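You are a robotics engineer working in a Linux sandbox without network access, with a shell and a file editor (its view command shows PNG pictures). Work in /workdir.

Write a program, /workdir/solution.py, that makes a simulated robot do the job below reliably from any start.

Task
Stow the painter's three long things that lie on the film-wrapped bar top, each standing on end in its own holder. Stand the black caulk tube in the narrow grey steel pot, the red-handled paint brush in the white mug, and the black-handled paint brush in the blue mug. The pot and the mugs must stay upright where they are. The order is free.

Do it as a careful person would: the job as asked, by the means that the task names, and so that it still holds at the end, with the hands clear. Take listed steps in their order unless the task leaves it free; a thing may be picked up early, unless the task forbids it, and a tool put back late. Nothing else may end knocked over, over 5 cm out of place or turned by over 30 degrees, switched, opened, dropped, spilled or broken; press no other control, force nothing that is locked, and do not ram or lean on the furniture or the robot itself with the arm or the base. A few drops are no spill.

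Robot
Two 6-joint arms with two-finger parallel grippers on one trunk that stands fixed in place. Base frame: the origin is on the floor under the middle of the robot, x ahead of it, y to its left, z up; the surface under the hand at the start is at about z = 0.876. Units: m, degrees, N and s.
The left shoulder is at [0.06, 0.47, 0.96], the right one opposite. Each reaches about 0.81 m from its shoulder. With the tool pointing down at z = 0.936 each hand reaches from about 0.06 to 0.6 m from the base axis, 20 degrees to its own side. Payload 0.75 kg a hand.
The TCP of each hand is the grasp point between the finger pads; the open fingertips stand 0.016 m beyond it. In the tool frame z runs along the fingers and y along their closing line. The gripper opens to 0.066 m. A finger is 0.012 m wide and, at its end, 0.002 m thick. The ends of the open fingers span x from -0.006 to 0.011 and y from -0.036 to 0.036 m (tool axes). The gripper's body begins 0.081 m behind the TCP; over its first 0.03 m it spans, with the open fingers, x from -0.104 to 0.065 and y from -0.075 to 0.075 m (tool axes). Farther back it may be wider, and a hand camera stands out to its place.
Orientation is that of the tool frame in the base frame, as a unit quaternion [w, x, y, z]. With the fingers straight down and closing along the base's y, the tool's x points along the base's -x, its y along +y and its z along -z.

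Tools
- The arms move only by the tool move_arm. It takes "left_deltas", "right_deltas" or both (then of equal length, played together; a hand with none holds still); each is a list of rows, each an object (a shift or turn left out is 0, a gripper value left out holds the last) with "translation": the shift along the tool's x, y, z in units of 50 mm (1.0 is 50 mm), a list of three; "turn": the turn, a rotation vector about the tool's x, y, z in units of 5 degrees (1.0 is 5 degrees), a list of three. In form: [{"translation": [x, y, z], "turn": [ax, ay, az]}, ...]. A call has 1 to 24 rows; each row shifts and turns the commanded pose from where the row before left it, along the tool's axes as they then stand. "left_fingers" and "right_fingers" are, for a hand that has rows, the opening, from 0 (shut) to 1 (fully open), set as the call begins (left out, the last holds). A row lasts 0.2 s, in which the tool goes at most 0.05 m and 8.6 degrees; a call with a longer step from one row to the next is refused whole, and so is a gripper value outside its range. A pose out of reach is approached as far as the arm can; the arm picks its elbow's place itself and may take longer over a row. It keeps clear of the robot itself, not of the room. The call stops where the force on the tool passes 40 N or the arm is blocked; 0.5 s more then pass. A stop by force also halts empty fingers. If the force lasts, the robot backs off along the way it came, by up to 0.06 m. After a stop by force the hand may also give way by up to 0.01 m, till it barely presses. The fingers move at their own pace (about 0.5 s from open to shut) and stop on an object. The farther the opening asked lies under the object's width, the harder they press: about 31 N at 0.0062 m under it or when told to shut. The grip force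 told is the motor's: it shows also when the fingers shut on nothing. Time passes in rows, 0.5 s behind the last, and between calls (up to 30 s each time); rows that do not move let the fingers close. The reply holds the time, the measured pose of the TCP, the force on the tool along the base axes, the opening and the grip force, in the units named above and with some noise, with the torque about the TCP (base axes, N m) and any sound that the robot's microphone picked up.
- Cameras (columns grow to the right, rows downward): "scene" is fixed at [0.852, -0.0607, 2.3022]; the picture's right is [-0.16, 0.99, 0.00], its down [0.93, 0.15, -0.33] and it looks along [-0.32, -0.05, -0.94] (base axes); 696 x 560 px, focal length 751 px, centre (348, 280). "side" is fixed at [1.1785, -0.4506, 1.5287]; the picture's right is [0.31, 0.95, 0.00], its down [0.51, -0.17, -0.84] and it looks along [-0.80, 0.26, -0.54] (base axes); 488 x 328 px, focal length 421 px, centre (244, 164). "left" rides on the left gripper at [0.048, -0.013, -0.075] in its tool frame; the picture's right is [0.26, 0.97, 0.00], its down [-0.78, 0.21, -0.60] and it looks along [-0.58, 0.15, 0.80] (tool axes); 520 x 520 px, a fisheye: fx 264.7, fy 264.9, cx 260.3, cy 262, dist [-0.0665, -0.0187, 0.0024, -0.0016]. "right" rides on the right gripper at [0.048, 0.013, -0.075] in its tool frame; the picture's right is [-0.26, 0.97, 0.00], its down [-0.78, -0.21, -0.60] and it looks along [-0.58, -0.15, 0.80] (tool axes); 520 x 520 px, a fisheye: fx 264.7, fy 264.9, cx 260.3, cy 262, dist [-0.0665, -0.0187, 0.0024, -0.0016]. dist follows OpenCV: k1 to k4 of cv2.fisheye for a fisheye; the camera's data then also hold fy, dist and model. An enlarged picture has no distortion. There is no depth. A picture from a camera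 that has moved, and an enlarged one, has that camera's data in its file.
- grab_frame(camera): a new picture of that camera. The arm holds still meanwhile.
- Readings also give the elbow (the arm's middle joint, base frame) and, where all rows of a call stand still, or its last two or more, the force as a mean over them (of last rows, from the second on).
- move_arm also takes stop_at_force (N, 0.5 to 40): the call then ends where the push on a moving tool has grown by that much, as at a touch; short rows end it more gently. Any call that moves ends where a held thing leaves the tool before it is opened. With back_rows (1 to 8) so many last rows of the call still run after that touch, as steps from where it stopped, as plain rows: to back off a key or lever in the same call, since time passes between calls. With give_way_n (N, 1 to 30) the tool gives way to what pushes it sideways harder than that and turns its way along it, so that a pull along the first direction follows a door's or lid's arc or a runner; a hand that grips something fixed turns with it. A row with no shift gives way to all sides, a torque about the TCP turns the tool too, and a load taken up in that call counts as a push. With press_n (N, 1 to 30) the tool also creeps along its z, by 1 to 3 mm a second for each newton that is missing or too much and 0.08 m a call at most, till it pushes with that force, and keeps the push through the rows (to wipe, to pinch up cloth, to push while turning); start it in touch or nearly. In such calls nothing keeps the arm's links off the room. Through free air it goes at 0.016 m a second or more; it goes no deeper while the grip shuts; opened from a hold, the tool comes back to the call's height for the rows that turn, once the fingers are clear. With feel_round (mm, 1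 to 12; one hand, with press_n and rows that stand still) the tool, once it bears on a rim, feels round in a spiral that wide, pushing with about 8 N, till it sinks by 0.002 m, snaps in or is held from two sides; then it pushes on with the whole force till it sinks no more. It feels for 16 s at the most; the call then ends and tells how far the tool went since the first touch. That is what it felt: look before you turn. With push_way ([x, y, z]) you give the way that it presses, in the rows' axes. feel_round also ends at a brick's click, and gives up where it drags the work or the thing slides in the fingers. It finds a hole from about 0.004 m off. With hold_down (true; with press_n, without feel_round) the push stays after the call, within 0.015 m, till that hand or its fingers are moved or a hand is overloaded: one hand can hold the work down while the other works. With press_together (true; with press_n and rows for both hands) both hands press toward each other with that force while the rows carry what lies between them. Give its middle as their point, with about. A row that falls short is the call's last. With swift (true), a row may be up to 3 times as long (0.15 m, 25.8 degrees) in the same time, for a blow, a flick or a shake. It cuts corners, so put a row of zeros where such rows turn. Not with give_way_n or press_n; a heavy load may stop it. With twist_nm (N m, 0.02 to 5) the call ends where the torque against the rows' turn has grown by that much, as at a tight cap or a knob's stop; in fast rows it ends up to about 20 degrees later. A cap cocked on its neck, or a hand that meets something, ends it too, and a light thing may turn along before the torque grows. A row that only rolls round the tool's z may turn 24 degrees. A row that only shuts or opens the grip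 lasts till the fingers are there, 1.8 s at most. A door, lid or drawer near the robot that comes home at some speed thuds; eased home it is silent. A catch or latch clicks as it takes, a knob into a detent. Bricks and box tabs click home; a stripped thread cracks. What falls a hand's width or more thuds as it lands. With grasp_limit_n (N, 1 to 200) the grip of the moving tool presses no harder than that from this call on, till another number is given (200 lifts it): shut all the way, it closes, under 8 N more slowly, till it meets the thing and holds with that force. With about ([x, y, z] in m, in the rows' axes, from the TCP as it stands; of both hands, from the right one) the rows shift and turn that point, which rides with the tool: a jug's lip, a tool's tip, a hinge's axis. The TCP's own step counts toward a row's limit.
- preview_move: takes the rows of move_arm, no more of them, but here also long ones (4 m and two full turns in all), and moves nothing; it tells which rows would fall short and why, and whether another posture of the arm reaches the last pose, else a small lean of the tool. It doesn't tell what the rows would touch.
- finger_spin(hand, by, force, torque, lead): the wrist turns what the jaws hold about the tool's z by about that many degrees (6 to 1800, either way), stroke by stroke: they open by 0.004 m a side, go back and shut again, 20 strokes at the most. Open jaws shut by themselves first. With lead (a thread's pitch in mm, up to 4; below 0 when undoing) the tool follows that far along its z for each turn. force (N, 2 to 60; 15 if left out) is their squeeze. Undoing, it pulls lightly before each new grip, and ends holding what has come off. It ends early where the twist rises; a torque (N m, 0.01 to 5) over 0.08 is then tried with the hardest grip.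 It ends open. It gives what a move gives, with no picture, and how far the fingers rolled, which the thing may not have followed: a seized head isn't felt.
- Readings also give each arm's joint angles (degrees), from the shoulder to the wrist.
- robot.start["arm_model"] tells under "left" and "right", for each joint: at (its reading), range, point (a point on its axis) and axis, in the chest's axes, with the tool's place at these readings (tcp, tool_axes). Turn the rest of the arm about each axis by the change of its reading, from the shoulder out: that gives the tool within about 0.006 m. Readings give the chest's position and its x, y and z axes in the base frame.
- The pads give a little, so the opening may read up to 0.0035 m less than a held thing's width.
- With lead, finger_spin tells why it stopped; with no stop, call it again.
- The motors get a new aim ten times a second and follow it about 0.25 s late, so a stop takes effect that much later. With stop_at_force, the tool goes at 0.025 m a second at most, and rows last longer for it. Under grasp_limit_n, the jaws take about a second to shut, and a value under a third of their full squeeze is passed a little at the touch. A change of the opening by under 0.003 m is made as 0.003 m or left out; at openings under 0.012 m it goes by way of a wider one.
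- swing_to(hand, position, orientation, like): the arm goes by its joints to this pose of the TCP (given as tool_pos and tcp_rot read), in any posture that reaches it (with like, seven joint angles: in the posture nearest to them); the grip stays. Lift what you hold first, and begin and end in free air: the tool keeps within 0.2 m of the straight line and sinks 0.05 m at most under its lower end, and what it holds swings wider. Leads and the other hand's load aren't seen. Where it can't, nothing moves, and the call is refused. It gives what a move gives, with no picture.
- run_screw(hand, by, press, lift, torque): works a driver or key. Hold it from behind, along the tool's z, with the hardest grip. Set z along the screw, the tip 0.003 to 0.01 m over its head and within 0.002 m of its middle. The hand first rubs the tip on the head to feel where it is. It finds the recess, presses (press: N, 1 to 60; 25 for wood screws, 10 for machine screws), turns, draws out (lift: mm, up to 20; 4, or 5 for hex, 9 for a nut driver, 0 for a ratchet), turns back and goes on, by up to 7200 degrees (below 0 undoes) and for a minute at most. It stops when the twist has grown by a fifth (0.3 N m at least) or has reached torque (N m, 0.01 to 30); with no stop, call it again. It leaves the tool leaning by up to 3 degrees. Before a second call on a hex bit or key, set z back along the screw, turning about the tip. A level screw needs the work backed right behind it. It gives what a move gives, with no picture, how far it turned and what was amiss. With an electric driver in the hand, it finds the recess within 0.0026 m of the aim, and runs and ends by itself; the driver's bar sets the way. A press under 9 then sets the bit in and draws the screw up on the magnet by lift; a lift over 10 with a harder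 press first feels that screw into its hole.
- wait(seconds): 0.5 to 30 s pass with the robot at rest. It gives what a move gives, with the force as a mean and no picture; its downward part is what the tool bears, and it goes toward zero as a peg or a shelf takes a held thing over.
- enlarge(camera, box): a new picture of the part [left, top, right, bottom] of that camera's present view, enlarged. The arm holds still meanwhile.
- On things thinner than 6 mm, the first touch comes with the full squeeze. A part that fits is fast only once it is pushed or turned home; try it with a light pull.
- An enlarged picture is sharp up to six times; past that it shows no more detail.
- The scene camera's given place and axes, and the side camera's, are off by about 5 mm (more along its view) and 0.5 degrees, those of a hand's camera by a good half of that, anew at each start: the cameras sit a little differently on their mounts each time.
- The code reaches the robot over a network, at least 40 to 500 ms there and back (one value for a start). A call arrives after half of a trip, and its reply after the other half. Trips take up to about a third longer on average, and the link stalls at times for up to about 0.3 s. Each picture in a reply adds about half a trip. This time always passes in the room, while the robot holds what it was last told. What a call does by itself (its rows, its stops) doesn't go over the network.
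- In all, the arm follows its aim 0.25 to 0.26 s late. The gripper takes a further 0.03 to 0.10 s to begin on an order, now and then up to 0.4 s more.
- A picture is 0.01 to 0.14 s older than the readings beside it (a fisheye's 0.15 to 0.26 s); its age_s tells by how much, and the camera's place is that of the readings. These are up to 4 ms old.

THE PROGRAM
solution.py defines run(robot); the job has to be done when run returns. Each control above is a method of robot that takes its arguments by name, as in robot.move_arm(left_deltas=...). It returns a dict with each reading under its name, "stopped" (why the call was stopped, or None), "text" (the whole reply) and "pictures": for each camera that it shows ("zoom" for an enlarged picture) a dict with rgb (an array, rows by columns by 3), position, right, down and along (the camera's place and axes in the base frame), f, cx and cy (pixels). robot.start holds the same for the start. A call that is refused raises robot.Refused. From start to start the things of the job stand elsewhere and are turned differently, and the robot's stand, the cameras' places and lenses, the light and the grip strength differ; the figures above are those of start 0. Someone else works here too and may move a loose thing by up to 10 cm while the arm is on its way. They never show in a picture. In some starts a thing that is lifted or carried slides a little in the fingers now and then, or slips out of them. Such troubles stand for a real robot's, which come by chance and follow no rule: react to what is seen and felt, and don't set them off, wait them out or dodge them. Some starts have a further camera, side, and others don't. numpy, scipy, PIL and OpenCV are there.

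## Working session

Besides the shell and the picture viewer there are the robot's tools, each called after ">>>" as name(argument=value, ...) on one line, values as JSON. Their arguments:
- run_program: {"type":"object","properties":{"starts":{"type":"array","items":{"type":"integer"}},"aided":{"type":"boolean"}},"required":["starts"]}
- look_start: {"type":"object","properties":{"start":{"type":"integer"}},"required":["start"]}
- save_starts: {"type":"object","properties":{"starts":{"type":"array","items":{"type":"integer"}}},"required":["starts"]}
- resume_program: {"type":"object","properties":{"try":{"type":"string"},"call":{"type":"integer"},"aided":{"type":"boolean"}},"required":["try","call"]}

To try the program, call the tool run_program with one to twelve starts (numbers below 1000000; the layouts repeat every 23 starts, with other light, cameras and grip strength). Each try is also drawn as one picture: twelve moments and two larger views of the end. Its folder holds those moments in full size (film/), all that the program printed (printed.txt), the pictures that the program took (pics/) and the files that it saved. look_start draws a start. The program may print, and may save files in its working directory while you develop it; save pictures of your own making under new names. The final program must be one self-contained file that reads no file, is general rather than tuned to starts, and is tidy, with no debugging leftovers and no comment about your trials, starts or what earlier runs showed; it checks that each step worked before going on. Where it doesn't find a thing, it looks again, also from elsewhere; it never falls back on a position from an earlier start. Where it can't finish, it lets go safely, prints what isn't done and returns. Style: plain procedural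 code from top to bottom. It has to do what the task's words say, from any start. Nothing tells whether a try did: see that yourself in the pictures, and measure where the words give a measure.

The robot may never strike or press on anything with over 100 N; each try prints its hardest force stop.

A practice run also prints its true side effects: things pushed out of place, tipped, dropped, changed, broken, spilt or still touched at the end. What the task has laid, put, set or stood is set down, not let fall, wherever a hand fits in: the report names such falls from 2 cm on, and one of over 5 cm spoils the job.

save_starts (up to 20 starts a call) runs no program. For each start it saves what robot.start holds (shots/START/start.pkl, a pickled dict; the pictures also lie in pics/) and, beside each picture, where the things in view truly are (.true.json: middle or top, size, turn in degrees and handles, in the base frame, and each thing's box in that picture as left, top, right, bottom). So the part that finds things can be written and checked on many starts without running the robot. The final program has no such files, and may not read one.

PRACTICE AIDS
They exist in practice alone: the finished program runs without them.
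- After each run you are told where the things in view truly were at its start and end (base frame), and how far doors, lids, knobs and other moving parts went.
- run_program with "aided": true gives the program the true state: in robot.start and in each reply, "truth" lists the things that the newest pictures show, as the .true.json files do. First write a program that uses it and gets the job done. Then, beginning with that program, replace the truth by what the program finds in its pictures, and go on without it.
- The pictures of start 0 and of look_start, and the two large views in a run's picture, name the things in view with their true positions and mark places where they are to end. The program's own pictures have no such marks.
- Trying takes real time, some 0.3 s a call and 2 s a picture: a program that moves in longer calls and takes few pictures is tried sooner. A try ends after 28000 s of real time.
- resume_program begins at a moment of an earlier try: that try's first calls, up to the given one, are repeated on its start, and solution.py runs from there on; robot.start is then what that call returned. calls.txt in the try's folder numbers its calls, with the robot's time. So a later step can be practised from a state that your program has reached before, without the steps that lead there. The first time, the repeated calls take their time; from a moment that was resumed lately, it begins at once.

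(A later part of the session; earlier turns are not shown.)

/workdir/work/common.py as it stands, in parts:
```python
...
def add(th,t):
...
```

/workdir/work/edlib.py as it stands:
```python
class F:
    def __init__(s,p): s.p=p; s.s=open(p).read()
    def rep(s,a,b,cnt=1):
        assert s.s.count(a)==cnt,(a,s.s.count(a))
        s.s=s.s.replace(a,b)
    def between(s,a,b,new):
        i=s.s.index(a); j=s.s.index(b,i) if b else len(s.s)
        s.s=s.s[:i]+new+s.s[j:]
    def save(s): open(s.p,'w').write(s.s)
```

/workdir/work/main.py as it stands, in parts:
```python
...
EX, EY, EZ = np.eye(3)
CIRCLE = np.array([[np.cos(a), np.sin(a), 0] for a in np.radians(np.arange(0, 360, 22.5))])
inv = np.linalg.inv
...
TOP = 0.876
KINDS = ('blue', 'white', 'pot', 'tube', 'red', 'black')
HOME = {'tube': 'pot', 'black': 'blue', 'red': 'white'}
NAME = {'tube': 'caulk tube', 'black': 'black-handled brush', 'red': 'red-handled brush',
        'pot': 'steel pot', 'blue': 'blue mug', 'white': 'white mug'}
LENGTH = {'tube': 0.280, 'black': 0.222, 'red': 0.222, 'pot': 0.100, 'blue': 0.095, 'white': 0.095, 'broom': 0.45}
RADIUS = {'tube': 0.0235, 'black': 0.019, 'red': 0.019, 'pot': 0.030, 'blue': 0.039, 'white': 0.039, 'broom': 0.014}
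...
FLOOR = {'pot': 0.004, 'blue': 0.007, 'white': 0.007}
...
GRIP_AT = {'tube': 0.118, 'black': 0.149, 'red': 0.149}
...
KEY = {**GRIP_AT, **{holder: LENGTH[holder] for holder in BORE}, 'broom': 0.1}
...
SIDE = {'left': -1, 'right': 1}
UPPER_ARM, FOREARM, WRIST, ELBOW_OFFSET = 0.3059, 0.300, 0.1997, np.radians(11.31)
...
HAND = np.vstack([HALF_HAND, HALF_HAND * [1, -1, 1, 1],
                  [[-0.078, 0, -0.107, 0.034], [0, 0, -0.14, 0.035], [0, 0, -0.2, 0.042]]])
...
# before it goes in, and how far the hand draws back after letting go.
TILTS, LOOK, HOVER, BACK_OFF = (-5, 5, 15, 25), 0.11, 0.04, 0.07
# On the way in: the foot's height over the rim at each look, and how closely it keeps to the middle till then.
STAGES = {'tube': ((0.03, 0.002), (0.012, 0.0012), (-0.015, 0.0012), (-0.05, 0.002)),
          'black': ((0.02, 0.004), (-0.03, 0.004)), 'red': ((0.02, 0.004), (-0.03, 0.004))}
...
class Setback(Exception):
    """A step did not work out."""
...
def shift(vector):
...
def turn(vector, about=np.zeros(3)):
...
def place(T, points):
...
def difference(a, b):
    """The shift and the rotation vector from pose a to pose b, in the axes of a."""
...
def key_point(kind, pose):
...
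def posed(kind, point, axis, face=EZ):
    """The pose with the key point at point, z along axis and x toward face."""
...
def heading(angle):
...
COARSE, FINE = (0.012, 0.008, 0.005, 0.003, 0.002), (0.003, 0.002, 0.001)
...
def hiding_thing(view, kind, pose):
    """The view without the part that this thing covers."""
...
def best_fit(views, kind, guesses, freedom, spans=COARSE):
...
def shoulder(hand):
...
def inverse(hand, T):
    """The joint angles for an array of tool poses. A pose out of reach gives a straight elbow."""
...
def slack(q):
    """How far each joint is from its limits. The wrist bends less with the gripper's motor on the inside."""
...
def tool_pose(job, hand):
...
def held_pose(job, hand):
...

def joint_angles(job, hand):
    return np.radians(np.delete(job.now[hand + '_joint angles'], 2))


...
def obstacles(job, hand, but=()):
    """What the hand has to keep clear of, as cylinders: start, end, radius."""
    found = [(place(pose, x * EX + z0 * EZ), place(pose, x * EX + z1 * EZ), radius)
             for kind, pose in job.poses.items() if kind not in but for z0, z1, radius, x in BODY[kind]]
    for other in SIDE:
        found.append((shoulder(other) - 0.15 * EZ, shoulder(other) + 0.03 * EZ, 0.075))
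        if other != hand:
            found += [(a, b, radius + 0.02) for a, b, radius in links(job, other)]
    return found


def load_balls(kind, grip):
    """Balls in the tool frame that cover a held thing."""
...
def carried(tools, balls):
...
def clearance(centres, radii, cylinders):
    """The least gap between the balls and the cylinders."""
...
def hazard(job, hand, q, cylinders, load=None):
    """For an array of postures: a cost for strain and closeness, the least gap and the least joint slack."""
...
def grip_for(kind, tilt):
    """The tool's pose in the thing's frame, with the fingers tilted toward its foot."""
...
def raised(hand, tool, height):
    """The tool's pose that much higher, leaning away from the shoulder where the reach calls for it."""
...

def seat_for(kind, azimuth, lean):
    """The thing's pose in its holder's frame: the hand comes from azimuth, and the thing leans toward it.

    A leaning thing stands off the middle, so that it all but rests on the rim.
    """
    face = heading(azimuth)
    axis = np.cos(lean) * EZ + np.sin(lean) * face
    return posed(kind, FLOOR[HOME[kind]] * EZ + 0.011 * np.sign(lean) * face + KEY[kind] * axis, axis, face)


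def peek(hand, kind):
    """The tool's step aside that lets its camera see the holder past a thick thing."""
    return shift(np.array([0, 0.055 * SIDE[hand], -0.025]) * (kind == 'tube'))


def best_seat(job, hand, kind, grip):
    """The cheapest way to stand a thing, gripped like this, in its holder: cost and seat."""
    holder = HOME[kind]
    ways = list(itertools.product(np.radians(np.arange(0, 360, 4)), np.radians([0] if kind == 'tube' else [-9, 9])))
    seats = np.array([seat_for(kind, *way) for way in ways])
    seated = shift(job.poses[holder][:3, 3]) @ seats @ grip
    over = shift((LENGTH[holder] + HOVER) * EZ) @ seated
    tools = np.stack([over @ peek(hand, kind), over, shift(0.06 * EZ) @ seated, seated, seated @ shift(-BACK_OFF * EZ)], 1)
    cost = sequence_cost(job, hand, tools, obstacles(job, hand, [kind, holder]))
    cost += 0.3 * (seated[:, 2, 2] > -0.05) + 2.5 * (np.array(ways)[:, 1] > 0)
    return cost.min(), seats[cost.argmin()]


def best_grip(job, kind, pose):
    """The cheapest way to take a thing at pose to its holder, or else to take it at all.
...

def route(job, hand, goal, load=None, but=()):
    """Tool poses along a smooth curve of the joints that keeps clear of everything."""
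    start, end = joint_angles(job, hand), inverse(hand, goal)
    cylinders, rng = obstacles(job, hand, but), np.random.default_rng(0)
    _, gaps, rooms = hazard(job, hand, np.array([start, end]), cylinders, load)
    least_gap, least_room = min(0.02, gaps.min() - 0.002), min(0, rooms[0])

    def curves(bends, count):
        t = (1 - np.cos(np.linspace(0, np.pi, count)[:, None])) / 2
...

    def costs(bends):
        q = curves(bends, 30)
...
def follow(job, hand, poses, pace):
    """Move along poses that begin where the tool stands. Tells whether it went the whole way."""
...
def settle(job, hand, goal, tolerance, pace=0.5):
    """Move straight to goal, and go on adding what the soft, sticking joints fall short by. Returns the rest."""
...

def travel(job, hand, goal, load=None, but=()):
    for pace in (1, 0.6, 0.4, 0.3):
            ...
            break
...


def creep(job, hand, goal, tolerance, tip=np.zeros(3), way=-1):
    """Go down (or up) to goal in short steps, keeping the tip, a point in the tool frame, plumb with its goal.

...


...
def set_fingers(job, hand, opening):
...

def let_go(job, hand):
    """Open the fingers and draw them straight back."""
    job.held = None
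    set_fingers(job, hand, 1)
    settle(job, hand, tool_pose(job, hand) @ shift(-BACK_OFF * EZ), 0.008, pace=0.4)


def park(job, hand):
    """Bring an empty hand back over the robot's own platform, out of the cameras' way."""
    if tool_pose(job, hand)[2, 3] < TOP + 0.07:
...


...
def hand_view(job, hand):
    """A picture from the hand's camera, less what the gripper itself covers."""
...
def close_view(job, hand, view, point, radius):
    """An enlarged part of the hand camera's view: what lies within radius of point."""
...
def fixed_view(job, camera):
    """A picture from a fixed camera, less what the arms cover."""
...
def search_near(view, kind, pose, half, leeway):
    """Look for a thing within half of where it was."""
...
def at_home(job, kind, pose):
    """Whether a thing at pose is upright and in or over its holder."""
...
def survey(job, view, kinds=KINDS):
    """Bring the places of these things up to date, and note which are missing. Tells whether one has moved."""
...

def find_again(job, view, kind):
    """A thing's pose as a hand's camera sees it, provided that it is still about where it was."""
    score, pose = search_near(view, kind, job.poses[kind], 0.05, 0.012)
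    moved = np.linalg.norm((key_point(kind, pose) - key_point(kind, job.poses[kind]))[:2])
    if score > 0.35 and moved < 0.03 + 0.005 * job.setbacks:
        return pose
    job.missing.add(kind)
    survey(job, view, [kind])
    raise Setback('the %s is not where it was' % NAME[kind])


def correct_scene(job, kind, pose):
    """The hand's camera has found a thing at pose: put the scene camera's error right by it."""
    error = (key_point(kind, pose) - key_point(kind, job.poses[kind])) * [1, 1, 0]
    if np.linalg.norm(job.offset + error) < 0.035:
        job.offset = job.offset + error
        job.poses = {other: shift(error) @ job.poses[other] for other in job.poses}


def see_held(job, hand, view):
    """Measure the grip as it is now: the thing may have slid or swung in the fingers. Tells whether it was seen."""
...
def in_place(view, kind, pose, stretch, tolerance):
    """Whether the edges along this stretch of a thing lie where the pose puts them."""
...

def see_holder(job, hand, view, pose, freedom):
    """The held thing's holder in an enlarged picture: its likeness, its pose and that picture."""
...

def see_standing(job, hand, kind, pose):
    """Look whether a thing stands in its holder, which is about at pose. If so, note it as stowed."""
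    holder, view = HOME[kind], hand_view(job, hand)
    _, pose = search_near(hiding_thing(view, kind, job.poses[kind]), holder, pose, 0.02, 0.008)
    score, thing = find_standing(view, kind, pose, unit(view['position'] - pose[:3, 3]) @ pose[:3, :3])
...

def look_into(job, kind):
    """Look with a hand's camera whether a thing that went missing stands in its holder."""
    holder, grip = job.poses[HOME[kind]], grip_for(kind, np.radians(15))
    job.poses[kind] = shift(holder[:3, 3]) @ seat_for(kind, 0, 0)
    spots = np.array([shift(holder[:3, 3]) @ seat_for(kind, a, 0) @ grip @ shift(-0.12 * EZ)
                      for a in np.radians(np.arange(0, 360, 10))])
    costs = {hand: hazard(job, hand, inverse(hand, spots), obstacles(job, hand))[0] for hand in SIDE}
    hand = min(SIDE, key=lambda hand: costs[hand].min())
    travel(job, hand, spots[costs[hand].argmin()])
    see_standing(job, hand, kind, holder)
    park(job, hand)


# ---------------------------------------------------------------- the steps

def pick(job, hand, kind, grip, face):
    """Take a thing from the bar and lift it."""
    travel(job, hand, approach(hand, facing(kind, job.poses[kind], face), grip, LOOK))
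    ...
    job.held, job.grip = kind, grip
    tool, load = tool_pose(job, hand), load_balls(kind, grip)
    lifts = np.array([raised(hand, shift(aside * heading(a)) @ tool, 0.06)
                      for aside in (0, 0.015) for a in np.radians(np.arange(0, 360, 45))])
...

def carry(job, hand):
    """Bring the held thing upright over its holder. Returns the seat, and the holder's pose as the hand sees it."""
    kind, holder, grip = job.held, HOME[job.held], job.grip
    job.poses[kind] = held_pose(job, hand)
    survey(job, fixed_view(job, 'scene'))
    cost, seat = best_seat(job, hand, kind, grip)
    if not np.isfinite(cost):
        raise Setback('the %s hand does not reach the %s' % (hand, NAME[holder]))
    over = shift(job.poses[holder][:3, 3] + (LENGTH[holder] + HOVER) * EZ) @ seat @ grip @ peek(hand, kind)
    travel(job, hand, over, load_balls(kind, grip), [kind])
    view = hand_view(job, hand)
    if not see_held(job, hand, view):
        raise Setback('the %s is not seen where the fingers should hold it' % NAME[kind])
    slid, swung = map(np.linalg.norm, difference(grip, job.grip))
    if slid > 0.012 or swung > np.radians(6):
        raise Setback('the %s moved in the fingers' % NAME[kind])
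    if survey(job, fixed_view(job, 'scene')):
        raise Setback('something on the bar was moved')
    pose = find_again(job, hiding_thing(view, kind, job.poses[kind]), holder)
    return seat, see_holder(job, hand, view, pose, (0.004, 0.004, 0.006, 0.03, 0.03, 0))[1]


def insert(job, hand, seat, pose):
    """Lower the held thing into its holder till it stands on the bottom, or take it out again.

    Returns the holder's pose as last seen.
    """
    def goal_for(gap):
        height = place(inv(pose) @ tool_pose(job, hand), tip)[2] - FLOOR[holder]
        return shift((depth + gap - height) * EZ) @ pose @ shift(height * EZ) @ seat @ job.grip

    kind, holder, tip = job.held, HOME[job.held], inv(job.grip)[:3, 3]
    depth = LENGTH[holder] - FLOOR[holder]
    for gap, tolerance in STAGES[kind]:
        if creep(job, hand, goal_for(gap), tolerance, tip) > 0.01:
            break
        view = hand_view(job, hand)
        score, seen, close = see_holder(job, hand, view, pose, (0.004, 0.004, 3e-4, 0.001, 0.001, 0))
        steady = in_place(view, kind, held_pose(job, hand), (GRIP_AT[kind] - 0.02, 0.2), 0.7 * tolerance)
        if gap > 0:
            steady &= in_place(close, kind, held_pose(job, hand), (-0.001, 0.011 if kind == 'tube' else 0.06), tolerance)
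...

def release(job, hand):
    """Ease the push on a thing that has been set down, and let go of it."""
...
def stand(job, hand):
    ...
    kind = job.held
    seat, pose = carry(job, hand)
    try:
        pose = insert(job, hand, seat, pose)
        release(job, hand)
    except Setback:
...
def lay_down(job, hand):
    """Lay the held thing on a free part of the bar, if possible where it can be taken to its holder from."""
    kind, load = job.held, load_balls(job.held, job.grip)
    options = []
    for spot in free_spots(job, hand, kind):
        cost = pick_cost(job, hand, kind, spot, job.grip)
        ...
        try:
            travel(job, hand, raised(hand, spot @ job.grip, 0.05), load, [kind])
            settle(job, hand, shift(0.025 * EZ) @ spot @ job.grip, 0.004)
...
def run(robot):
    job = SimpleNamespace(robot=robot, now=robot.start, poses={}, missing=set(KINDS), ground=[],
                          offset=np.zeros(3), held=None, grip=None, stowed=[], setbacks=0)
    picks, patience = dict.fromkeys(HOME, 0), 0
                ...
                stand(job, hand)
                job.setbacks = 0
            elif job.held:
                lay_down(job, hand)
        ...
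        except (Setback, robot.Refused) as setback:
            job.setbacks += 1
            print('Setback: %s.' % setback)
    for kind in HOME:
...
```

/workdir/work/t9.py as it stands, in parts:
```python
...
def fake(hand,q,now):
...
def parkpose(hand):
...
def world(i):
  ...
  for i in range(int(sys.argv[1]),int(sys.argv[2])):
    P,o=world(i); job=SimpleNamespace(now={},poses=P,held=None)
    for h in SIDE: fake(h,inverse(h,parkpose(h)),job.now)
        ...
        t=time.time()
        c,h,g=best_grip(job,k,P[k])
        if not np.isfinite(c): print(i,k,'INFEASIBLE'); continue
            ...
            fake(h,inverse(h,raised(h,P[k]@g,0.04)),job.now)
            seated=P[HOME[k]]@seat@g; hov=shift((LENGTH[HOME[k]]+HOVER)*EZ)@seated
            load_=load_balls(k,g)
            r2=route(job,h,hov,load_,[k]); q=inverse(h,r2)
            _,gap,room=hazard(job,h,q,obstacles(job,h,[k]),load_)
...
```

View /workdir/work/a.png

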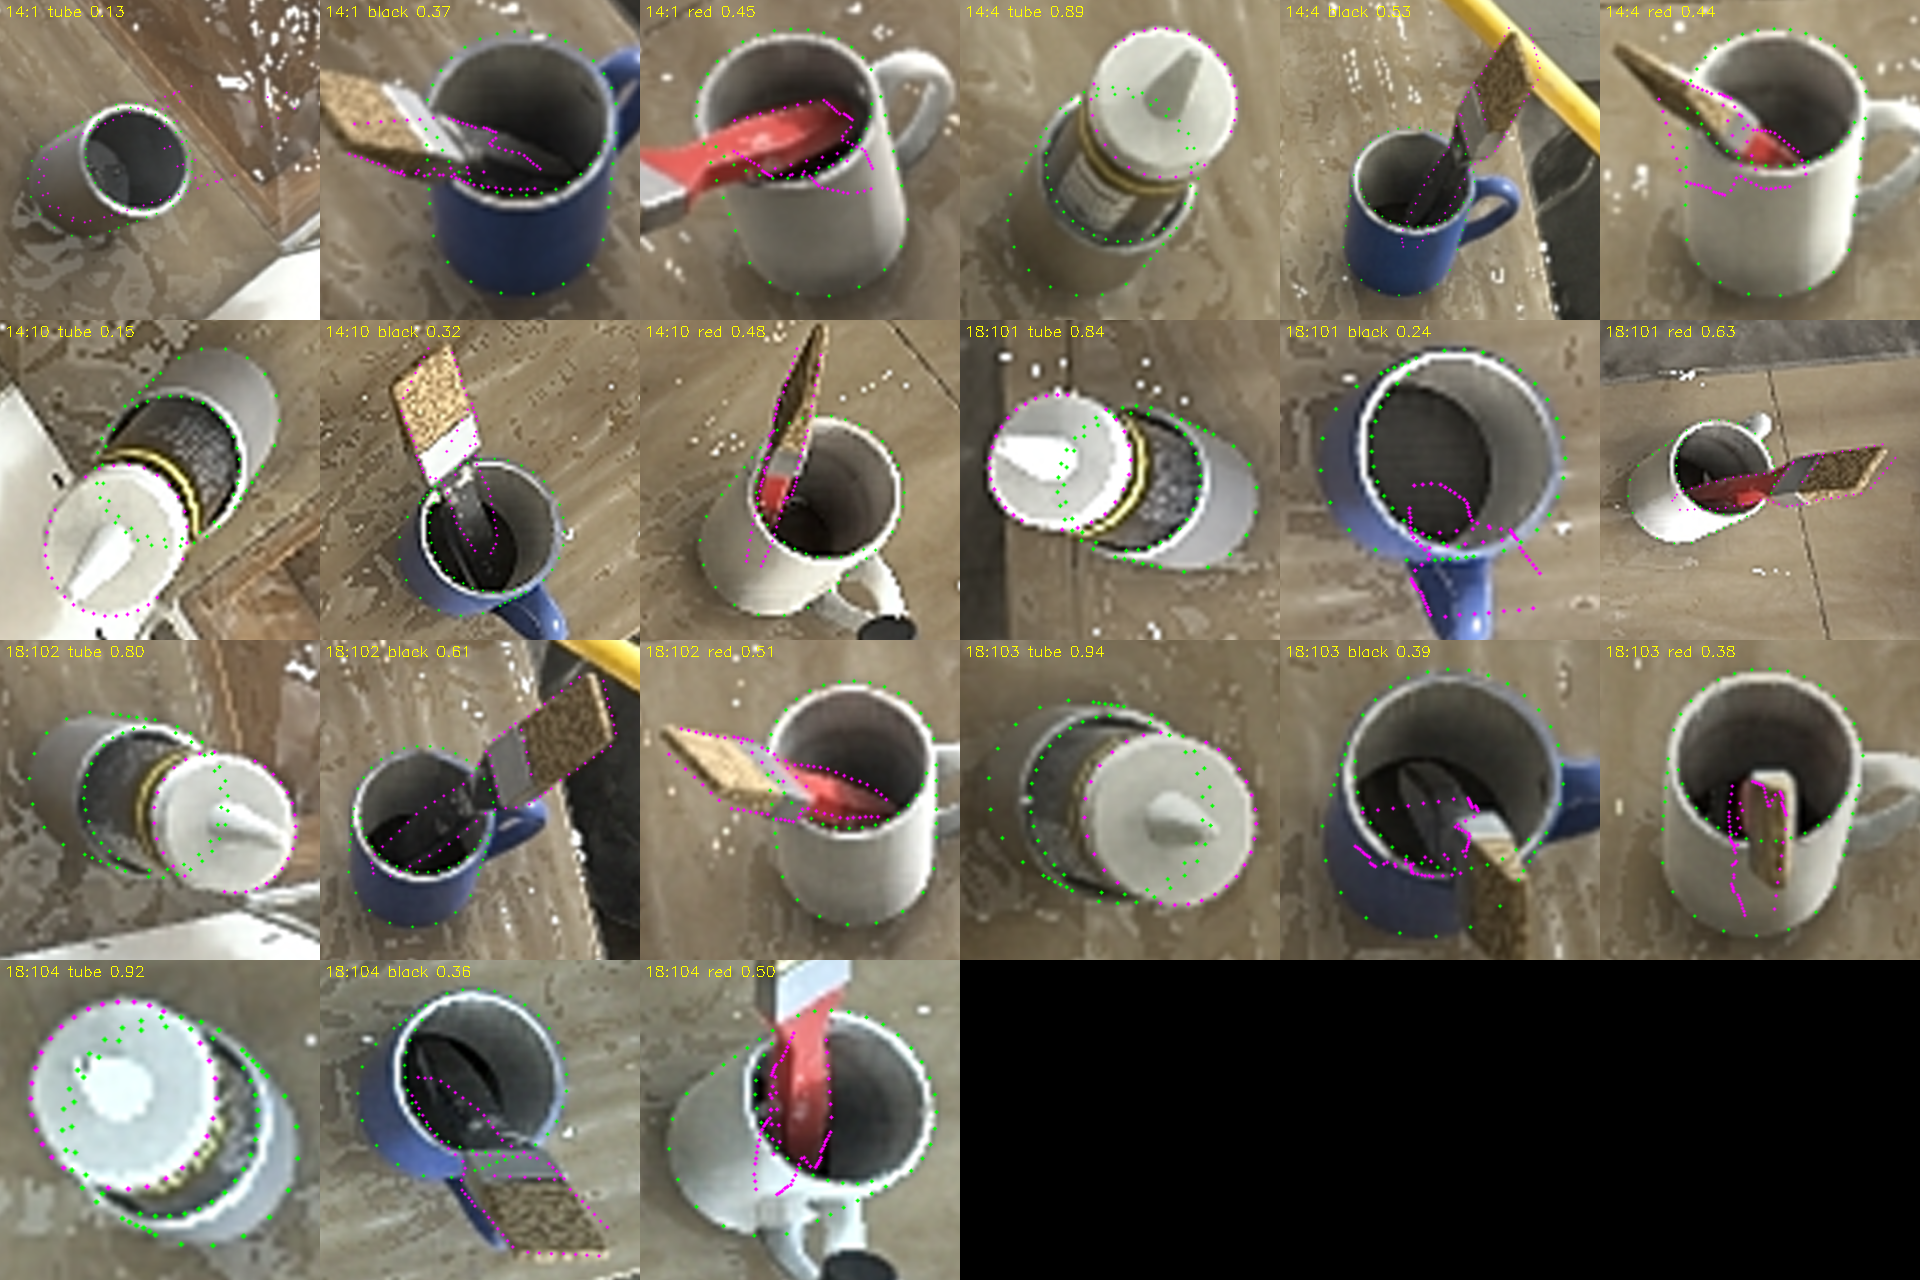

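```bash
cd /workdir/work; python3 - <<'E'
from edlib import F
f=F('main.py')
f.rep("TILTS, LOOK, HOVER, BACK_OFF = (-5, 5, 15, 25), 0.11, 0.04, 0.07","TILTS, LOOK, HOVER, BACK_OFF = (-5, 5, 15, 25), 0.11, 0.04, 0.11")
f.rep('''def joint_angles(job, hand):''','''def wrist_point(job, hand):
    return place(tool_pose(job, hand), -WRIST * EZ)


def joint_angles(job, hand):''')
# cone
f.rep('''    for other in SIDE:
        found.append((shoulder(other)''','''    for kind in job.missing & {'black', 'red'} & set(job.poses):
        if at_home(job, kind, job.poses[kind]):
            # Not having been seen, it may lean any way in its mug.
            rim = key_point(HOME[kind], job.poses[HOME[kind]])
            found.append((rim + 0.04 * EZ, rim + 0.13 * EZ, 0.08))
    for other in SIDE:
        found.append((shoulder(other)''')
f.between("def seat_for(","def best_seat(",'''def seat_for(kind, azimuth, lean):
    """The thing's pose in its holder's frame: the hand comes from azimuth, and the thing leans toward it."""
    face = heading(azimuth)
    axis = np.cos(lean) * EZ + np.sin(lean) * face
    return posed(kind, FLOOR[HOME[kind]] * EZ + KEY[kind] * axis, axis, face)


def peek(hand, kind):
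    """The tool's step aside that lets its camera see the holder past a thick thing."""
    return shift(0.065 * SIDE[hand] * (kind == 'tube') * EY)


''')
f.rep('''    """The cheapest way to stand a thing, gripped like this, in its holder: cost and seat."""
''','''    """The cheapest way to stand a thing, gripped like this, in its holder: cost and seat.

    A brush is set down leaning, if possible away from the hand, so that it comes to rest on that side.
    """
''')
f.rep("[-9, 9]","[-13, 13]")
# lifting
f.between("def travel(","def creep(",'''def lift(job, hand):
    """Raise a held thing that is close to the bar, a little away from its neighbours."""
    tool, load = tool_pose(job, hand), load_balls(job.held, job.grip)
    if (carried(tool, load)[:, 2] - load[:, 3]).min() < TOP + 0.03:
        lifts = np.array([raised(hand, shift(aside * heading(a)) @ tool, 0.06)
                          for aside in (0, 0.015) for a in np.radians(np.arange(0, 360, 45))])
        costs = hazard(job, hand, inverse(hand, lifts), obstacles(job, hand, [job.held]), load)[0]
        settle(job, hand, lifts[costs.argmin()], 0.006, pace=0.4)


def travel(job, hand, goal):
    """Go to goal by a clear way, and more slowly each time the arm is stopped."""
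    for pace in (1, 0.6, 0.4, 0.3):
        if job.held:
            lift(job, hand)
        if follow(job, hand, route(job, hand, goal), pace):
            break
    if np.linalg.norm(difference(tool_pose(job, hand), goal)[0]) > 0.06 or settle(job, hand, goal, 0.006) > 0.025:
        raise Setback('the %s hand did not get where it should' % hand)


''')
f.rep('''def route(job, hand, goal, load=None, but=()):''','''def route(job, hand, goal):''')
f.rep('''    cylinders, rng = obstacles(job, hand, but), np.random.default_rng(0)
''','''    cylinders, rng = obstacles(job, hand, [job.held]), np.random.default_rng(0)
    load = load_balls(job.held, job.grip) if job.held else None
''')
f.between("    tool, load = tool_pose(job, hand), load_balls(kind, grip)\n    lifts","def carry(","\n\n")
f.rep("travel(job, hand, raised(hand, spot @ job.grip, 0.05), load, [kind])","travel(job, hand, raised(hand, spot @ job.grip, 0.05))")
f.rep('''    kind, load = job.held, load_balls(job.held, job.grip)
    options = []
''','''    kind, options = job.held, []
''')
f.between("def let_go(","def park(",'''def let_go(job, hand):
    """Open the fingers and draw them straight back, as far as the arm's joints allow."""
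    job.held = None
    set_fingers(job, hand, 1)
    goals = np.array([tool_pose(job, hand) @ shift(-back * EZ) for back in np.linspace(BACK_OFF, 0.05, 7)])
    settle(job, hand, goals[np.argmax(slack(inverse(hand, goals)).min(-1).clip(max=0))], 0.008, pace=0.4)


''')
# looking
f.between("def find_again(","def see_held(",'''def find_again(job, view, kind):
    """A thing's pose as a hand's camera sees it, provided that it is still about where it was."""
    score, pose = search_near(view, kind, job.poses[kind], 0.06, 0.012)
    if score > 0.35:
        return pose
    job.missing.add(kind)
    survey(job, view, [kind])
    raise Setback('the %s is not where it was' % NAME[kind])


def correct_scene(job, kind, pose):
    """The hand's camera has found a thing at pose: shift the scene camera's findings part of the way toward it."""
    job.errors[kind] = job.offset + (key_point(kind, pose) - key_point(kind, job.poses[kind])) * [1, 1, 0]
    change = np.clip(sum(job.errors.values()) / (len(job.errors) + 1), -0.015, 0.015) - job.offset
    job.offset = job.offset + change
    job.poses = {other: shift(change) @ job.poses[other] for other in job.poses}


''')
f.between("def see_holder(","def see_standing(",'''def sighted(job, hand):
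    """Where the hand's camera should now see the holder that it sighted last.

    A holder seems to lean by as much as the hand's attitude is off its reading, and so seems to drift as it moves.
    """
    pose, wrist = job.sight
    return shift(np.cross(wrist_point(job, hand) - wrist, np.cross(EZ, pose[:3, 2]))) @ pose


def holder_view(job, hand, view, pose):
    """An enlarged picture of the held thing's holder at pose: all of it, and less what that thing covers."""
    holder = HOME[job.held]
    close = close_view(job, hand, view, key_point(holder, pose) - 0.015 * EZ, RADIUS[holder] + 0.03)
    return close, hiding_thing(close, job.held, held_pose(job, hand))


''')
f.rep("holder, pose, 0.02, 0.008)","holder, pose, 0.025, 0.012)")
f.between("def look_into(","# ---------------------------------------------------------------- the steps",'''def look_into(job, kind):
    """Look with a hand's camera, from up to two sides, whether a thing that went missing stands in its holder."""
    holder, grip = job.poses[HOME[kind]], grip_for(kind, np.radians(15))
    job.poses[kind] = shift(holder[:3, 3]) @ seat_for(kind, 0, 0)
    spots = np.array([job.poses[kind] @ turn(a * EZ) @ grip @ shift(-0.13 * EZ) for a in np.radians(np.arange(0, 360, 10))])
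    for _ in range(2):
        costs = {hand: hazard(job, hand, inverse(hand, spots), obstacles(job, hand))[0] for hand in SIDE}
        hand = min(SIDE, key=lambda hand: costs[hand].min())
        if kind in job.missing and costs[hand].min() < 3:
            spot = spots[costs[hand].argmin()]
            travel(job, hand, spot)
            see_standing(job, hand, kind, holder)
            park(job, hand)
            spots = spots[spots[:, :3, 2] @ spot[:3, 2] < 0.7]


''')
f.between("def carry(","def release(",'''def carry(job, hand):
    """Bring the held thing upright over its holder, and sight that holder. Returns the seat."""
    kind, holder, grip = job.held, HOME[job.held], job.grip
    lift(job, hand)
    job.poses[kind] = held_pose(job, hand)
    survey(job, fixed_view(job, 'scene'))
    cost, seat = best_seat(job, hand, kind, grip)
    if not np.isfinite(cost):
        raise Setback('the %s hand does not reach the %s' % (hand, NAME[holder]))
    over = shift(job.poses[holder][:3, 3] + (LENGTH[holder] + HOVER) * EZ) @ seat @ grip @ peek(hand, kind)
    travel(job, hand, over)
    view = hand_view(job, hand)
    if not see_held(job, hand, view):
        raise Setback('the %s is not seen where the fingers should hold it' % NAME[kind])
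    slid, swung = map(np.linalg.norm, difference(grip, job.grip))
    if slid > 0.012 or swung > np.radians(6):
        raise Setback('the %s moved in the fingers' % NAME[kind])
    if survey(job, fixed_view(job, 'scene')):
        raise Setback('something on the bar was moved')
    pose = find_again(job, hiding_thing(view, kind, job.poses[kind]), holder)
    error = (key_point(holder, pose) - key_point(holder, job.poses[holder])) * [1, 1, 0]
    if np.linalg.norm(error) > 0.012:
        settle(job, hand, shift(error) @ over, 0.005)
        view = hand_view(job, hand)
    score, pose = search_near(holder_view(job, hand, view, pose)[1], holder, pose, 0.015, 0.012)
    if score < 0.35:
        raise Setback('the %s is not seen clearly' % NAME[holder])
    job.sight = pose, wrist_point(job, hand)
    return seat


def insert(job, hand, seat):
    """Lower the held thing into its holder till it stands on the bottom, or take it out again."""
    def goal_for(gap):
        pose = sighted(job, hand)
        height = place(inv(pose) @ tool_pose(job, hand), tip)[2] - FLOOR[holder]
        return shift((depth + gap - height) * EZ) @ pose @ shift(height * EZ) @ seat @ job.grip

    kind, holder, tip = job.held, HOME[job.held], inv(job.grip)[:3, 3]
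    depth = LENGTH[holder] - FLOOR[holder]
    for gap, tolerance in STAGES[kind]:
        if creep(job, hand, goal_for(gap), tolerance, tip) > 0.01:
            break
        view, pose = hand_view(job, hand), sighted(job, hand)
        close, rest = holder_view(job, hand, view, pose)
        guesses = [pose] + [shift(0.009 * way) @ pose for way in CIRCLE[::2] if gap > 0]
        score, pose = best_fit([rest], holder, guesses, (0.004, 0.004, 0.002, 0.005, 0.005, 0), (0.008, 0.005) + FINE)
        steady = in_place(view, kind, held_pose(job, hand), (GRIP_AT[kind] - 0.02, 0.2), 0.7 * tolerance)
        if kind == 'tube' and gap > 0:
            steady &= in_place(close, kind, held_pose(job, hand), (-0.001, 0.011), tolerance + 0.0003)
        if score > 0.3 and steady:
            job.sight = pose, wrist_point(job, hand)
        elif gap > 0 or score < 0.2 and gap > -0.04:
            break
    else:
        if creep(job, hand, goal_for(-depth - 0.015), 0.003, tip) < 0.028:
            return
    creep(job, hand, goal_for(HOVER), 0.003, tip, way=1)
    raise Setback('the %s did not go into the %s' % (NAME[kind], NAME[holder]))


''')
f.rep('''    seat, pose = carry(job, hand)
    try:
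        pose = insert(job, hand, seat, pose)
''','''    seat = carry(job, hand)
    try:
        insert(job, hand, seat)
''')
f.rep("    see_standing(job, hand, kind, pose)\n    if kind","    see_standing(job, hand, kind, sighted(job, hand))\n    if kind")
f.rep('''missing=set(KINDS), ground=[],
                          offset=np.zeros(3), held=None, grip=None, stowed=[], setbacks=0)''','''missing=set(KINDS), ground=[],
                          errors={}, offset=np.zeros(3), held=None, grip=None, sight=None, stowed=[])''')
f.rep("                job.setbacks = 0\n","")
f.rep("            job.setbacks += 1\n","")
f.save()
f=F('t9.py')
f.rep("job=SimpleNamespace(now={},poses=P,held=None)","job=SimpleNamespace(now={},poses=P,held=None,missing=set(),grip=None)")
f.rep("c,h,g=best_grip(job,k,P[k])","c,h,g,face=best_grip(job,k,P[k])")
f.rep("hov=shift((LENGTH[HOME[k]]+HOVER)*EZ)@seated","hov=shift((LENGTH[HOME[k]]+HOVER)*EZ)@seated@peek(h,k)")
f.rep("r2=route(job,h,hov,load_,[k]);","job.held,job.grip=k,g; r2=route(job,h,hov); job.held=None;")
f.save()
E
grep -n "setbacks\|see_holder" main.py harness.py; (OMP_NUM_THREADS=1 python3 t9.py 0 12 > p0.txt &  OMP_NUM_THREADS=1 python3 t9.py 12 23 > p1.txt; wait); cat p0.txt p1.txt | cut -c1-190
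```

```text
harness.py:60:_wrap('see_holder', _s4)
 0 tube  right c  0.2 (seat 0.1) tilt  15 az  108 lean  -0 | gap 40 36 42 wall 57 room 43 x 0.44 z 1.14 q [ 12  19  89  19  70 -84] [ 13  -3 107 -76  82 -78] 2.6
 0 black right c  2.1 (seat 1.1) tilt   5 az -156 lean -13 | gap 6 34 41 wall 454 room 12 x 0.40 z 1.18 q [54 42 47 -4 88 54] [  43   42   30  -28   41 -152] 2.7
 0 red   left  c  0.4 (seat 0.1) tilt  15 az -140 lean -13 | gap 39 38 41 wall 604 room 33 x 0.39 z 1.17 q [ 56  33  65 -13  74  58] [ 52  -4  94 -62  92 -89] 2.8
 1 tube  right c  0.8 (seat 0.7) tilt  15 az  120 lean  -0 | gap 40 37 42 wall 46 room 40 x 0.49 z 1.14 q [ 24  24  80  18  69 -72] [ 26  21  74 -75  85 -86] 2.7
 1 black left  c  1.5 (seat 0.7) tilt   5 az  160 lean -13 | gap 6 32 41 wall 414 room 20 x 0.39 z 1.18 q [51 33 63 -4 81 52] [  43   37   38  -35   40 -144] 2.9
 1 red   left  c  0.3 (seat 0.2) tilt  15 az -160 lean -13 | gap 39 38 41 wall 604 room 47 x 0.40 z 1.17 q [ 48  17  90 -12  63  53] [  37    0   90  -57   61 -107] 2.6
 2 tube  right c  1.3 (seat 1.1) tilt  15 az  128 lean  -0 | gap 40 34 42 wall 34 room 45 x 0.49 z 1.14 q [ 24  24  80  18  69 -72] [ 24  24  70 -75  75 -90] 2.6
 2 black left  c  1.5 (seat 0.7) tilt   5 az  160 lean -13 | gap 6 32 41 wall 414 room 20 x 0.39 z 1.18 q [51 33 63 -4 81 52] [  43   37   38  -35   40 -144] 2.7
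 2 red   left  c  0.3 (seat 0.2) tilt  15 az -160 lean -13 | gap 39 38 41 wall 604 room 47 x 0.40 z 1.17 q [ 48  17  90 -12  63  53] [  37    0   90  -57   61 -107] 2.6
 3 tube  right c  0.3 (seat 0.1) tilt  15 az  116 lean  -0 | gap 38 35 42 wall 85 room 34 x 0.42 z 1.14 q [ 24  24  80  18  69 -72] [ 31  -6 110 -74  91 -75] 2.6
 3 black left  c  1.5 (seat 0.7) tilt   5 az  160 lean -13 | gap 6 32 41 wall 414 room 20 x 0.39 z 1.18 q [51 33 63 -4 81 52] [  43   37   38  -35   40 -144] 2.7
 3 red   left  c  0.3 (seat 0.2) tilt  15 az -160 lean -13 | gap 39 38 41 wall 604 room 47 x 0.40 z 1.17 q [ 48  17  90 -12  63  53] [  37    0   90  -57   61 -107] 2.6
 4 tube  right c  1.4 (seat 0.8) tilt  15 az  128 lean  -0 | gap 7 29 42 wall 135 room 27 x 0.46 z 1.14 q [ 34  35  62  16  73 -59] [ 48  22  73 -74  98 -83] 2.6
 4 black left  c  0.7 (seat 0.3) tilt  15 az  172 lean -13 | gap 6 30 41 wall 402 room 30 x 0.38 z 1.18 q [ 46  14  95 -12  61  51] [  37   28   48  -33   51 -143] 2.7
 4 red   left  c  0.3 (seat 0.2) tilt  15 az -152 lean -13 | gap 39 37 41 wall 604 room 40 x 0.40 z 1.17 q [ 37   5 108 -11  56  43] [  24   -7   97  -56   57 -109] 2.6
 5 tube  right c  0.6 (seat 0.2) tilt  15 az  108 lean  -0 | gap 7 27 42 wall 151 room 27 x 0.45 z 1.14 q [ 12  19  89  19  70 -84] [ 29  11  89 -73  98 -77] 2.6
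 5 black right c  2.1 (seat 1.1) tilt   5 az -156 lean -13 | gap 6 34 41 wall 454 room 12 x 0.40 z 1.18 q [54 42 47 -4 88 54] [  43   42   30  -28   41 -152] 2.8
 5 red   left  c  0.4 (seat 0.2) tilt  15 az -168 lean -13 | gap 39 37 41 wall 604 room 36 x 0.40 z 1.17 q [ 56  33  65 -13  74  58] [  46    9   78  -57   64 -109] 2.9
 6 tube  right c  2.0 (seat 1.6) tilt  15 az  136 lean  -0 | gap 40 29 42 wall 36 room 34 x 0.49 z 1.14 q [ 34  35  62  16  73 -59] [ 35  25  68 -75  78 -90] 2.6
 6 black left  c  0.7 (seat 0.3) tilt  15 az  172 lean -13 | gap 6 30 41 wall 402 room 30 x 0.38 z 1.18 q [ 46  14  95 -12  61  51] [  37   28   48  -33   51 -143] 2.6
 6 red   left  c  0.3 (seat 0.2) tilt  15 az -152 lean -13 | gap 39 37 41 wall 604 room 40 x 0.40 z 1.17 q [ 37   5 107 -11  56  42] [  25   -7   97  -56   57 -109] 2.6
 7 tube  right c  2.0 (seat 1.6) tilt  15 az  140 lean  -0 | gap 40 32 42 wall 4 room 34 x 0.49 z 1.14 q [ 34  35  62  16  73 -59] [ 30  23  71 -76  70 -91] 2.6
 7 black left  c  1.5 (seat 0.2) tilt   5 az  180 lean -13 | gap 38 40 41 wall 391 room 7 x 0.41 z 1.18 q [ 52  48  37  -3  97 144] [  40   26   57  -57   46 -119] 2.7
 7 red   left  c  1.6 (seat 0.2) tilt  15 az -152 lean -13 | gap 25 48 41 wall 474 room 8 x 0.44 z 1.17 q [ 42  44  45 -11 101 130] [  24   -7   97  -56   57 -109] 2.6
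 8 tube  right c  1.2 (seat 0.8) tilt  15 az  124 lean  -0 | gap 40 32 42 wall 65 room 31 x 0.47 z 1.14 q [ 34  35  62  16  73 -59] [ 39  21  75 -75  94 -83] 2.6
 8 black left  c  0.7 (seat 0.3) tilt  15 az  172 lean -13 | gap 6 30 41 wall 402 room 30 x 0.38 z 1.18 q [ 46  14  95 -12  61  51] [  37   28   48  -33   51 -143] 2.6
 8 red   left  c  0.3 (seat 0.2) tilt  15 az -152 lean -13 | gap 39 37 41 wall 604 room 40 x 0.40 z 1.17 q [ 37   5 108 -11  56  43] [  25   -7   97  -56   57 -109] 2.7
 9 tube  right c  1.7 (seat 0.6) tilt  25 az  120 lean  -0 | gap 37 35 42 wall 71 room 18 x 0.52 z 1.14 q [ 21  50  36  26  83 -70] [ 26  17  75 -65  86 -90] 2.7
 9 black left  c  3.6 (seat 3.0) tilt  25 az  172 lean  13 | gap 39 30 41 wall 396 room 23 x 0.51 z 1.17 q [ 36  42  51  20  71 -53] [  39   35   46  -57   37 -122] 2.6
 9 red   left  c  0.3 (seat 0.1) tilt  15 az -132 lean -13 | gap 39 36 41 wall 603 room 42 x 0.49 z 1.17 q [35 25 78 -9 65 38] [ 31   1  88 -61  81 -96] 2.7
10 tube  right c  1.6 (seat 1.3) tilt  15 az  132 lean  -0 | gap 34 31 42 wall -8 room 34 x 0.49 z 1.14 q [ 34  35  62  16  73 -59] [ 30  23  71 -76  77 -89] 2.7
10 black left  c  1.5 (seat 0.2) tilt   5 az  180 lean -13 | gap 31 46 41 wall 375 room 3 x 0.42 z 1.18 q [ 50  47  38  -2  99 152] [  40   26   57  -57   46 -119] 2.6
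10 red   left  c  0.3 (seat 0.2) tilt  15 az -152 lean -13 | gap 39 37 41 wall 604 room 40 x 0.40 z 1.17 q [ 37   5 107 -11  56  42] [  25   -7   97  -56   57 -109] 2.5
11 tube  right c  1.0 (seat 0.5) tilt  15 az  124 lean  -0 | gap 7 33 42 wall 140 room 27 x 0.46 z 1.14 q [ 29  29  72  17  71 -65] [ 44  18  80 -74  98 -80] 2.6
11 black left  c  1.0 (seat 0.3) tilt   5 az  172 lean -13 | gap 6 32 41 wall 406 room 30 x 0.39 z 1.18 q [47 25 76 -4 75 48] [  42   31   48  -50   44 -127] 2.7
11 red   left  c  0.3 (seat 0.2) tilt  15 az -160 lean -13 | gap 39 38 41 wall 604 room 41 x 0.40 z 1.17 q [ 43  11 100 -12  59  48] [  30   -6   96  -55   55 -111] 2.6
12 tube  right c  0.8 (seat 0.4) tilt  15 az  120 lean  -0 | gap 7 33 42 wall 144 room 28 x 0.45 z 1.14 q [ 24  24  80  18  69 -72] [ 39  14  85 -74  97 -79] 2.6
12 black left  c  1.5 (seat 0.7) tilt   5 az  160 lean -13 | gap 6 32 41 wall 414 room 20 x 0.39 z 1.18 q [51 33 63 -4 81 52] [  43   37   38  -35   40 -144] 2.6
12 red   left  c  0.3 (seat 0.2) tilt  15 az -160 lean -13 | gap 39 38 41 wall 604 room 47 x 0.40 z 1.17 q [ 48  17  90 -12  63  53] [  37    0   90  -57   61 -107] 2.5
13 tube  right c  0.8 (seat 0.4) tilt  15 az  120 lean  -0 | gap 7 33 42 wall 144 room 28 x 0.45 z 1.14 q [ 24  24  80  18  69 -72] [ 39  14  85 -74  97 -79] 2.6
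13 black left  c  1.5 (seat 0.7) tilt   5 az  160 lean -13 | gap 6 32 41 wall 414 room 20 x 0.39 z 1.18 q [51 33 63 -4 81 52] [  43   37   38  -35   40 -144] 2.7
13 red   left  c  0.3 (seat 0.2) tilt  15 az -160 lean -13 | gap 39 38 41 wall 604 room 47 x 0.40 z 1.17 q [ 48  17  90 -12  63  53] [  37    0   90  -57   61 -107] 2.6
14 tube  right c  1.0 (seat 0.5) tilt  15 az  124 lean  -0 | gap 7 33 42 wall 140 room 27 x 0.46 z 1.14 q [ 29  29  72  17  71 -65] [ 44  18  80 -74  98 -80] 2.6
14 black left  c  1.0 (seat 0.3) tilt   5 az  172 lean -13 | gap 6 32 41 wall 406 room 30 x 0.39 z 1.18 q [47 25 76 -4 75 48] [  42   31   48  -50   44 -127] 2.6
14 red   left  c  0.3 (seat 0.2) tilt  15 az -160 lean -13 | gap 39 38 41 wall 604 room 41 x 0.40 z 1.17 q [ 43  11 100 -12  59  48] [  30   -6   96  -55   55 -111] 2.5
15 tube  right c  0.5 (seat 0.3) tilt  15 az  112 lean  -0 | gap 40 37 42 wall 24 room 36 x 0.49 z 1.14 q [ 24  24  80  18  69 -72] [ 23  17  80 -75  89 -83] 2.6
15 black left  c  1.5 (seat 0.7) tilt   5 az  160 lean -13 | gap 6 32 41 wall 414 room 20 x 0.39 z 1.18 q [51 33 63 -4 81 52] [  43   37   38  -35   40 -144] 2.7
15 red   left  c  0.3 (seat 0.2) tilt  15 az -160 lean -13 | gap 39 40 41 wall 604 room 47 x 0.40 z 1.17 q [ 48  17  91 -12  63  53] [  37   -1   90  -57   61 -107] 2.6
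16 tube  right c  1.0 (seat 0.7) tilt  15 az  120 lean  -0 | gap 40 33 42 wall 81 room 35 x 0.53 z 1.14 q [ 21  34  63  17  76 -72] [ 28  21  75 -75  86 -85] 2.6
16 black left  c  3.2 (seat 1.4) tilt  -5 az  160 lean -13 | gap 5 26 41 wall 443 room 8 x 0.45 z 1.17 q [44 44 44  4 90 44] [  39   48   26  -40   31 -141] 2.7
16 red   left  c  1.1 (seat 0.2) tilt   5 az -156 lean -13 | gap 30 48 41 wall 632 room 7 x 0.40 z 1.17 q [ 34  16  92  -1  77 166] [ 35   8  86 -71  60 -96] 2.6
17 tube  right c  0.8 (seat 0.4) tilt  15 az  120 lean  -0 | gap 7 33 42 wall 144 room 28 x 0.45 z 1.14 q [ 24  24  80  18  69 -72] [ 39  14  85 -74  97 -79] 2.7
17 black left  c  1.5 (seat 0.7) tilt   5 az  160 lean -13 | gap 6 32 41 wall 414 room 20 x 0.39 z 1.18 q [51 33 63 -4 81 52] [  43   37   38  -35   40 -144] 2.8
17 red   left  c  0.3 (seat 0.2) tilt  15 az -160 lean -13 | gap 39 40 41 wall 604 room 47 x 0.40 z 1.17 q [ 48  17  91 -12  63  53] [  37   -1   90  -57   61 -107] 2.7
18 tube  right c  1.9 (seat 1.6) tilt  15 az  136 lean  -0 | gap 40 29 42 wall 23 room 34 x 0.49 z 1.14 q [ 34  35  62  16  73 -59] [ 33  24  69 -75  77 -90] 2.6
18 black left  c  0.7 (seat 0.3) tilt  15 az  172 lean -13 | gap 6 30 41 wall 402 room 30 x 0.38 z 1.18 q [ 46  14  95 -12  61  51] [  37   28   48  -33   51 -143] 2.6
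18 red   left  c  0.3 (seat 0.2) tilt  15 az -152 lean -13 | gap 39 37 41 wall 604 room 40 x 0.40 z 1.17 q [ 37   5 108 -11  56  43] [  24   -7   97  -56   57 -109] 2.6
19 tube  right c  0.9 (seat 0.6) tilt  15 az  116 lean  -0 | gap 26 34 42 wall 30 room 28 x 0.48 z 1.14 q [ 34  35  62  16  73 -59] [ 34  21  75 -74  97 -82] 2.6
19 black left  c  1.4 (seat 0.2) tilt   5 az  180 lean -13 | gap 38 48 41 wall 393 room 10 x 0.46 z 1.18 q [ 45  46  41  -3  95 143] [  40   26   57  -57   46 -119] 2.7
19 red   left  c  1.0 (seat 0.2) tilt   5 az -152 lean -13 | gap 31 45 41 wall 632 room 10 x 0.36 z 1.17 q [ 23   2 112  -2  71 163] [ 27  -8 105 -73  54 -94] 2.6
20 tube  right c  0.8 (seat 0.6) tilt  15 az  116 lean  -0 | gap 33 34 42 wall 135 room 25 x 0.48 z 1.14 q [ 24  24  80  18  69 -72] [ 37  22  74 -74 100 -82] 2.7
20 black right c  3.5 (seat 3.4) tilt  15 az -116 lean  13 | gap 39 37 41 wall 274 room 15 x 0.38 z 1.17 q [ 48  23  81   9  63 -35] [ 36  38  48  79  29 102] 2.7
20 red   left  c  0.6 (seat 0.2) tilt  15 az -160 lean -13 | gap 39 42 41 wall 469 room 34 x 0.45 z 1.17 q [ 37  35  60  13  76 -60] [  37   -1   90  -57   61 -107] 2.6
21 tube  right c  1.2 (seat 0.8) tilt  15 az  124 lean  -0 | gap 40 32 42 wall 46 room 34 x 0.49 z 1.14 q [ 34  35  62  16  73 -59] [ 37  21  75 -75  91 -84] 2.5
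21 black left  c  0.7 (seat 0.3) tilt  15 az  172 lean -13 | gap 6 30 41 wall 402 room 30 x 0.38 z 1.18 q [ 46  14  95 -12  61  51] [  37   28   48  -33   51 -143] 2.5
21 red   left  c  0.3 (seat 0.2) tilt  15 az -152 lean -13 | gap 39 37 41 wall 604 room 40 x 0.40 z 1.17 q [ 37   5 108 -11  56  43] [  24   -7   97  -56   57 -109] 2.7
22 tube no holder
22 black left  c  0.7 (seat 0.3) tilt  15 az  172 lean -13 | gap 6 29 41 wall 399 room 30 x 0.39 z 1.18 q [ 46  14  95 -12  61  51] [  37   28   48  -33   51 -143] 2.8
22 red   left  c  0.3 (seat 0.2) tilt  15 az -152 lean -13 | gap 39 37 41 wall 604 room 40 x 0.40 z 1.17 q [ 37   5 107 -11  56  42] [  25   -7   97  -56   57 -109] 2.6
```

```bash
cd /workdir/work; python3 - <<'E'
from edlib import F
f=F('main.py')
f.rep('''    return posed(kind, FLOOR[HOME[kind]] * EZ + KEY[kind] * axis, axis, face)
''','''    return posed(kind, FLOOR[HOME[kind]] * EZ - 0.044 * np.tan(lean) * face + KEY[kind] * axis, axis, face)
''')
f.rep("[-13, 13]","[-11, 11]")
f.save()
E
cat > q3.py <<'E'
from t9 import *
for i in (7,10,15,18):
    P,o=world(i); job=SimpleNamespace(now={},poses=P,held=None,missing=set(),grip=None)
    for h in SIDE: fake(h,inverse(h,parkpose(h)),job.now)
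    wall=[(np.array([x,-0.53,0.8])+o,np.array([x,-0.53,2])+o,0.03) for x in (0.6,0.64,0.68)]
    k='tube'; c,h,g,face=best_grip(job,k,P[k]); c2,seat=best_seat(job,h,k,g)
    seated=P[HOME[k]]@seat@g; hov=shift((LENGTH[HOME[k]]+HOVER)*EZ)@seated
    B=np.vstack([HAND,load_balls(k,g)])
    fake(h,inverse(h,raised(h,P[k]@g,0.06)),job.now); job.held,job.grip=k,g; r2=route(job,h,hov@peek(h,k))
    print(i,'o',o.round(3),'pot',P['pot'][:2,3],'seated',clearance(carried(seated,B),B[:,3],wall).round(3),'peek',clearance(carried(hov@peek(h,k),B),B[:,3],wall).round(3),'route',clearance(carried(r2,B),B[:,3],wall).min().round(3))
    c=carried(seated,B); j=np.argmin([clearance(c[n:n+1],B[n:n+1,3],wall) for n in range(len(B))]); print(B[j],c[j].round(3))
E
python3 q3.py; python3 - <<'E'
import cv2,numpy as np,glob
ims=[cv2.imread(glob.glob(f'/workdir/shots/{i}/pics/*{c}.png')[0]) for i,c in ((10,'scene'),(10,'side'))]
ims=[cv2.resize(i,(int(i.shape[1]*800/i.shape[0]),800),interpolation=cv2.INTER_CUBIC) for i in ims]
cv2.imwrite('/workdir/work/a.png',np.hstack(ims))
E
```

```text
7 o [0.  0.1 0. ] pot [ 0.658 -0.306] seated 0.054 peek 0.004 route 0.004
[0.002 0.036 0.008 0.008] [ 0.64  -0.338  0.998]
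10 o [0.  0.1 0. ] pot [ 0.648 -0.337] seated 0.027 peek -0.008 route -0.008
[0.002 0.036 0.008 0.008] [ 0.626 -0.366  0.998]
15 o [0. 0. 0.] pot [ 0.603 -0.453] seated 0.023 peek 0.024 route 0.024
[ 0.05574772  0.         -0.01393756  0.024     ] [ 0.603 -0.453  1.056]
18 o [0.  0.1 0. ] pot [ 0.643 -0.295] seated 0.067 peek 0.023 route 0.023
[0.002 0.036 0.008 0.008] [ 0.623 -0.326  0.998]
```

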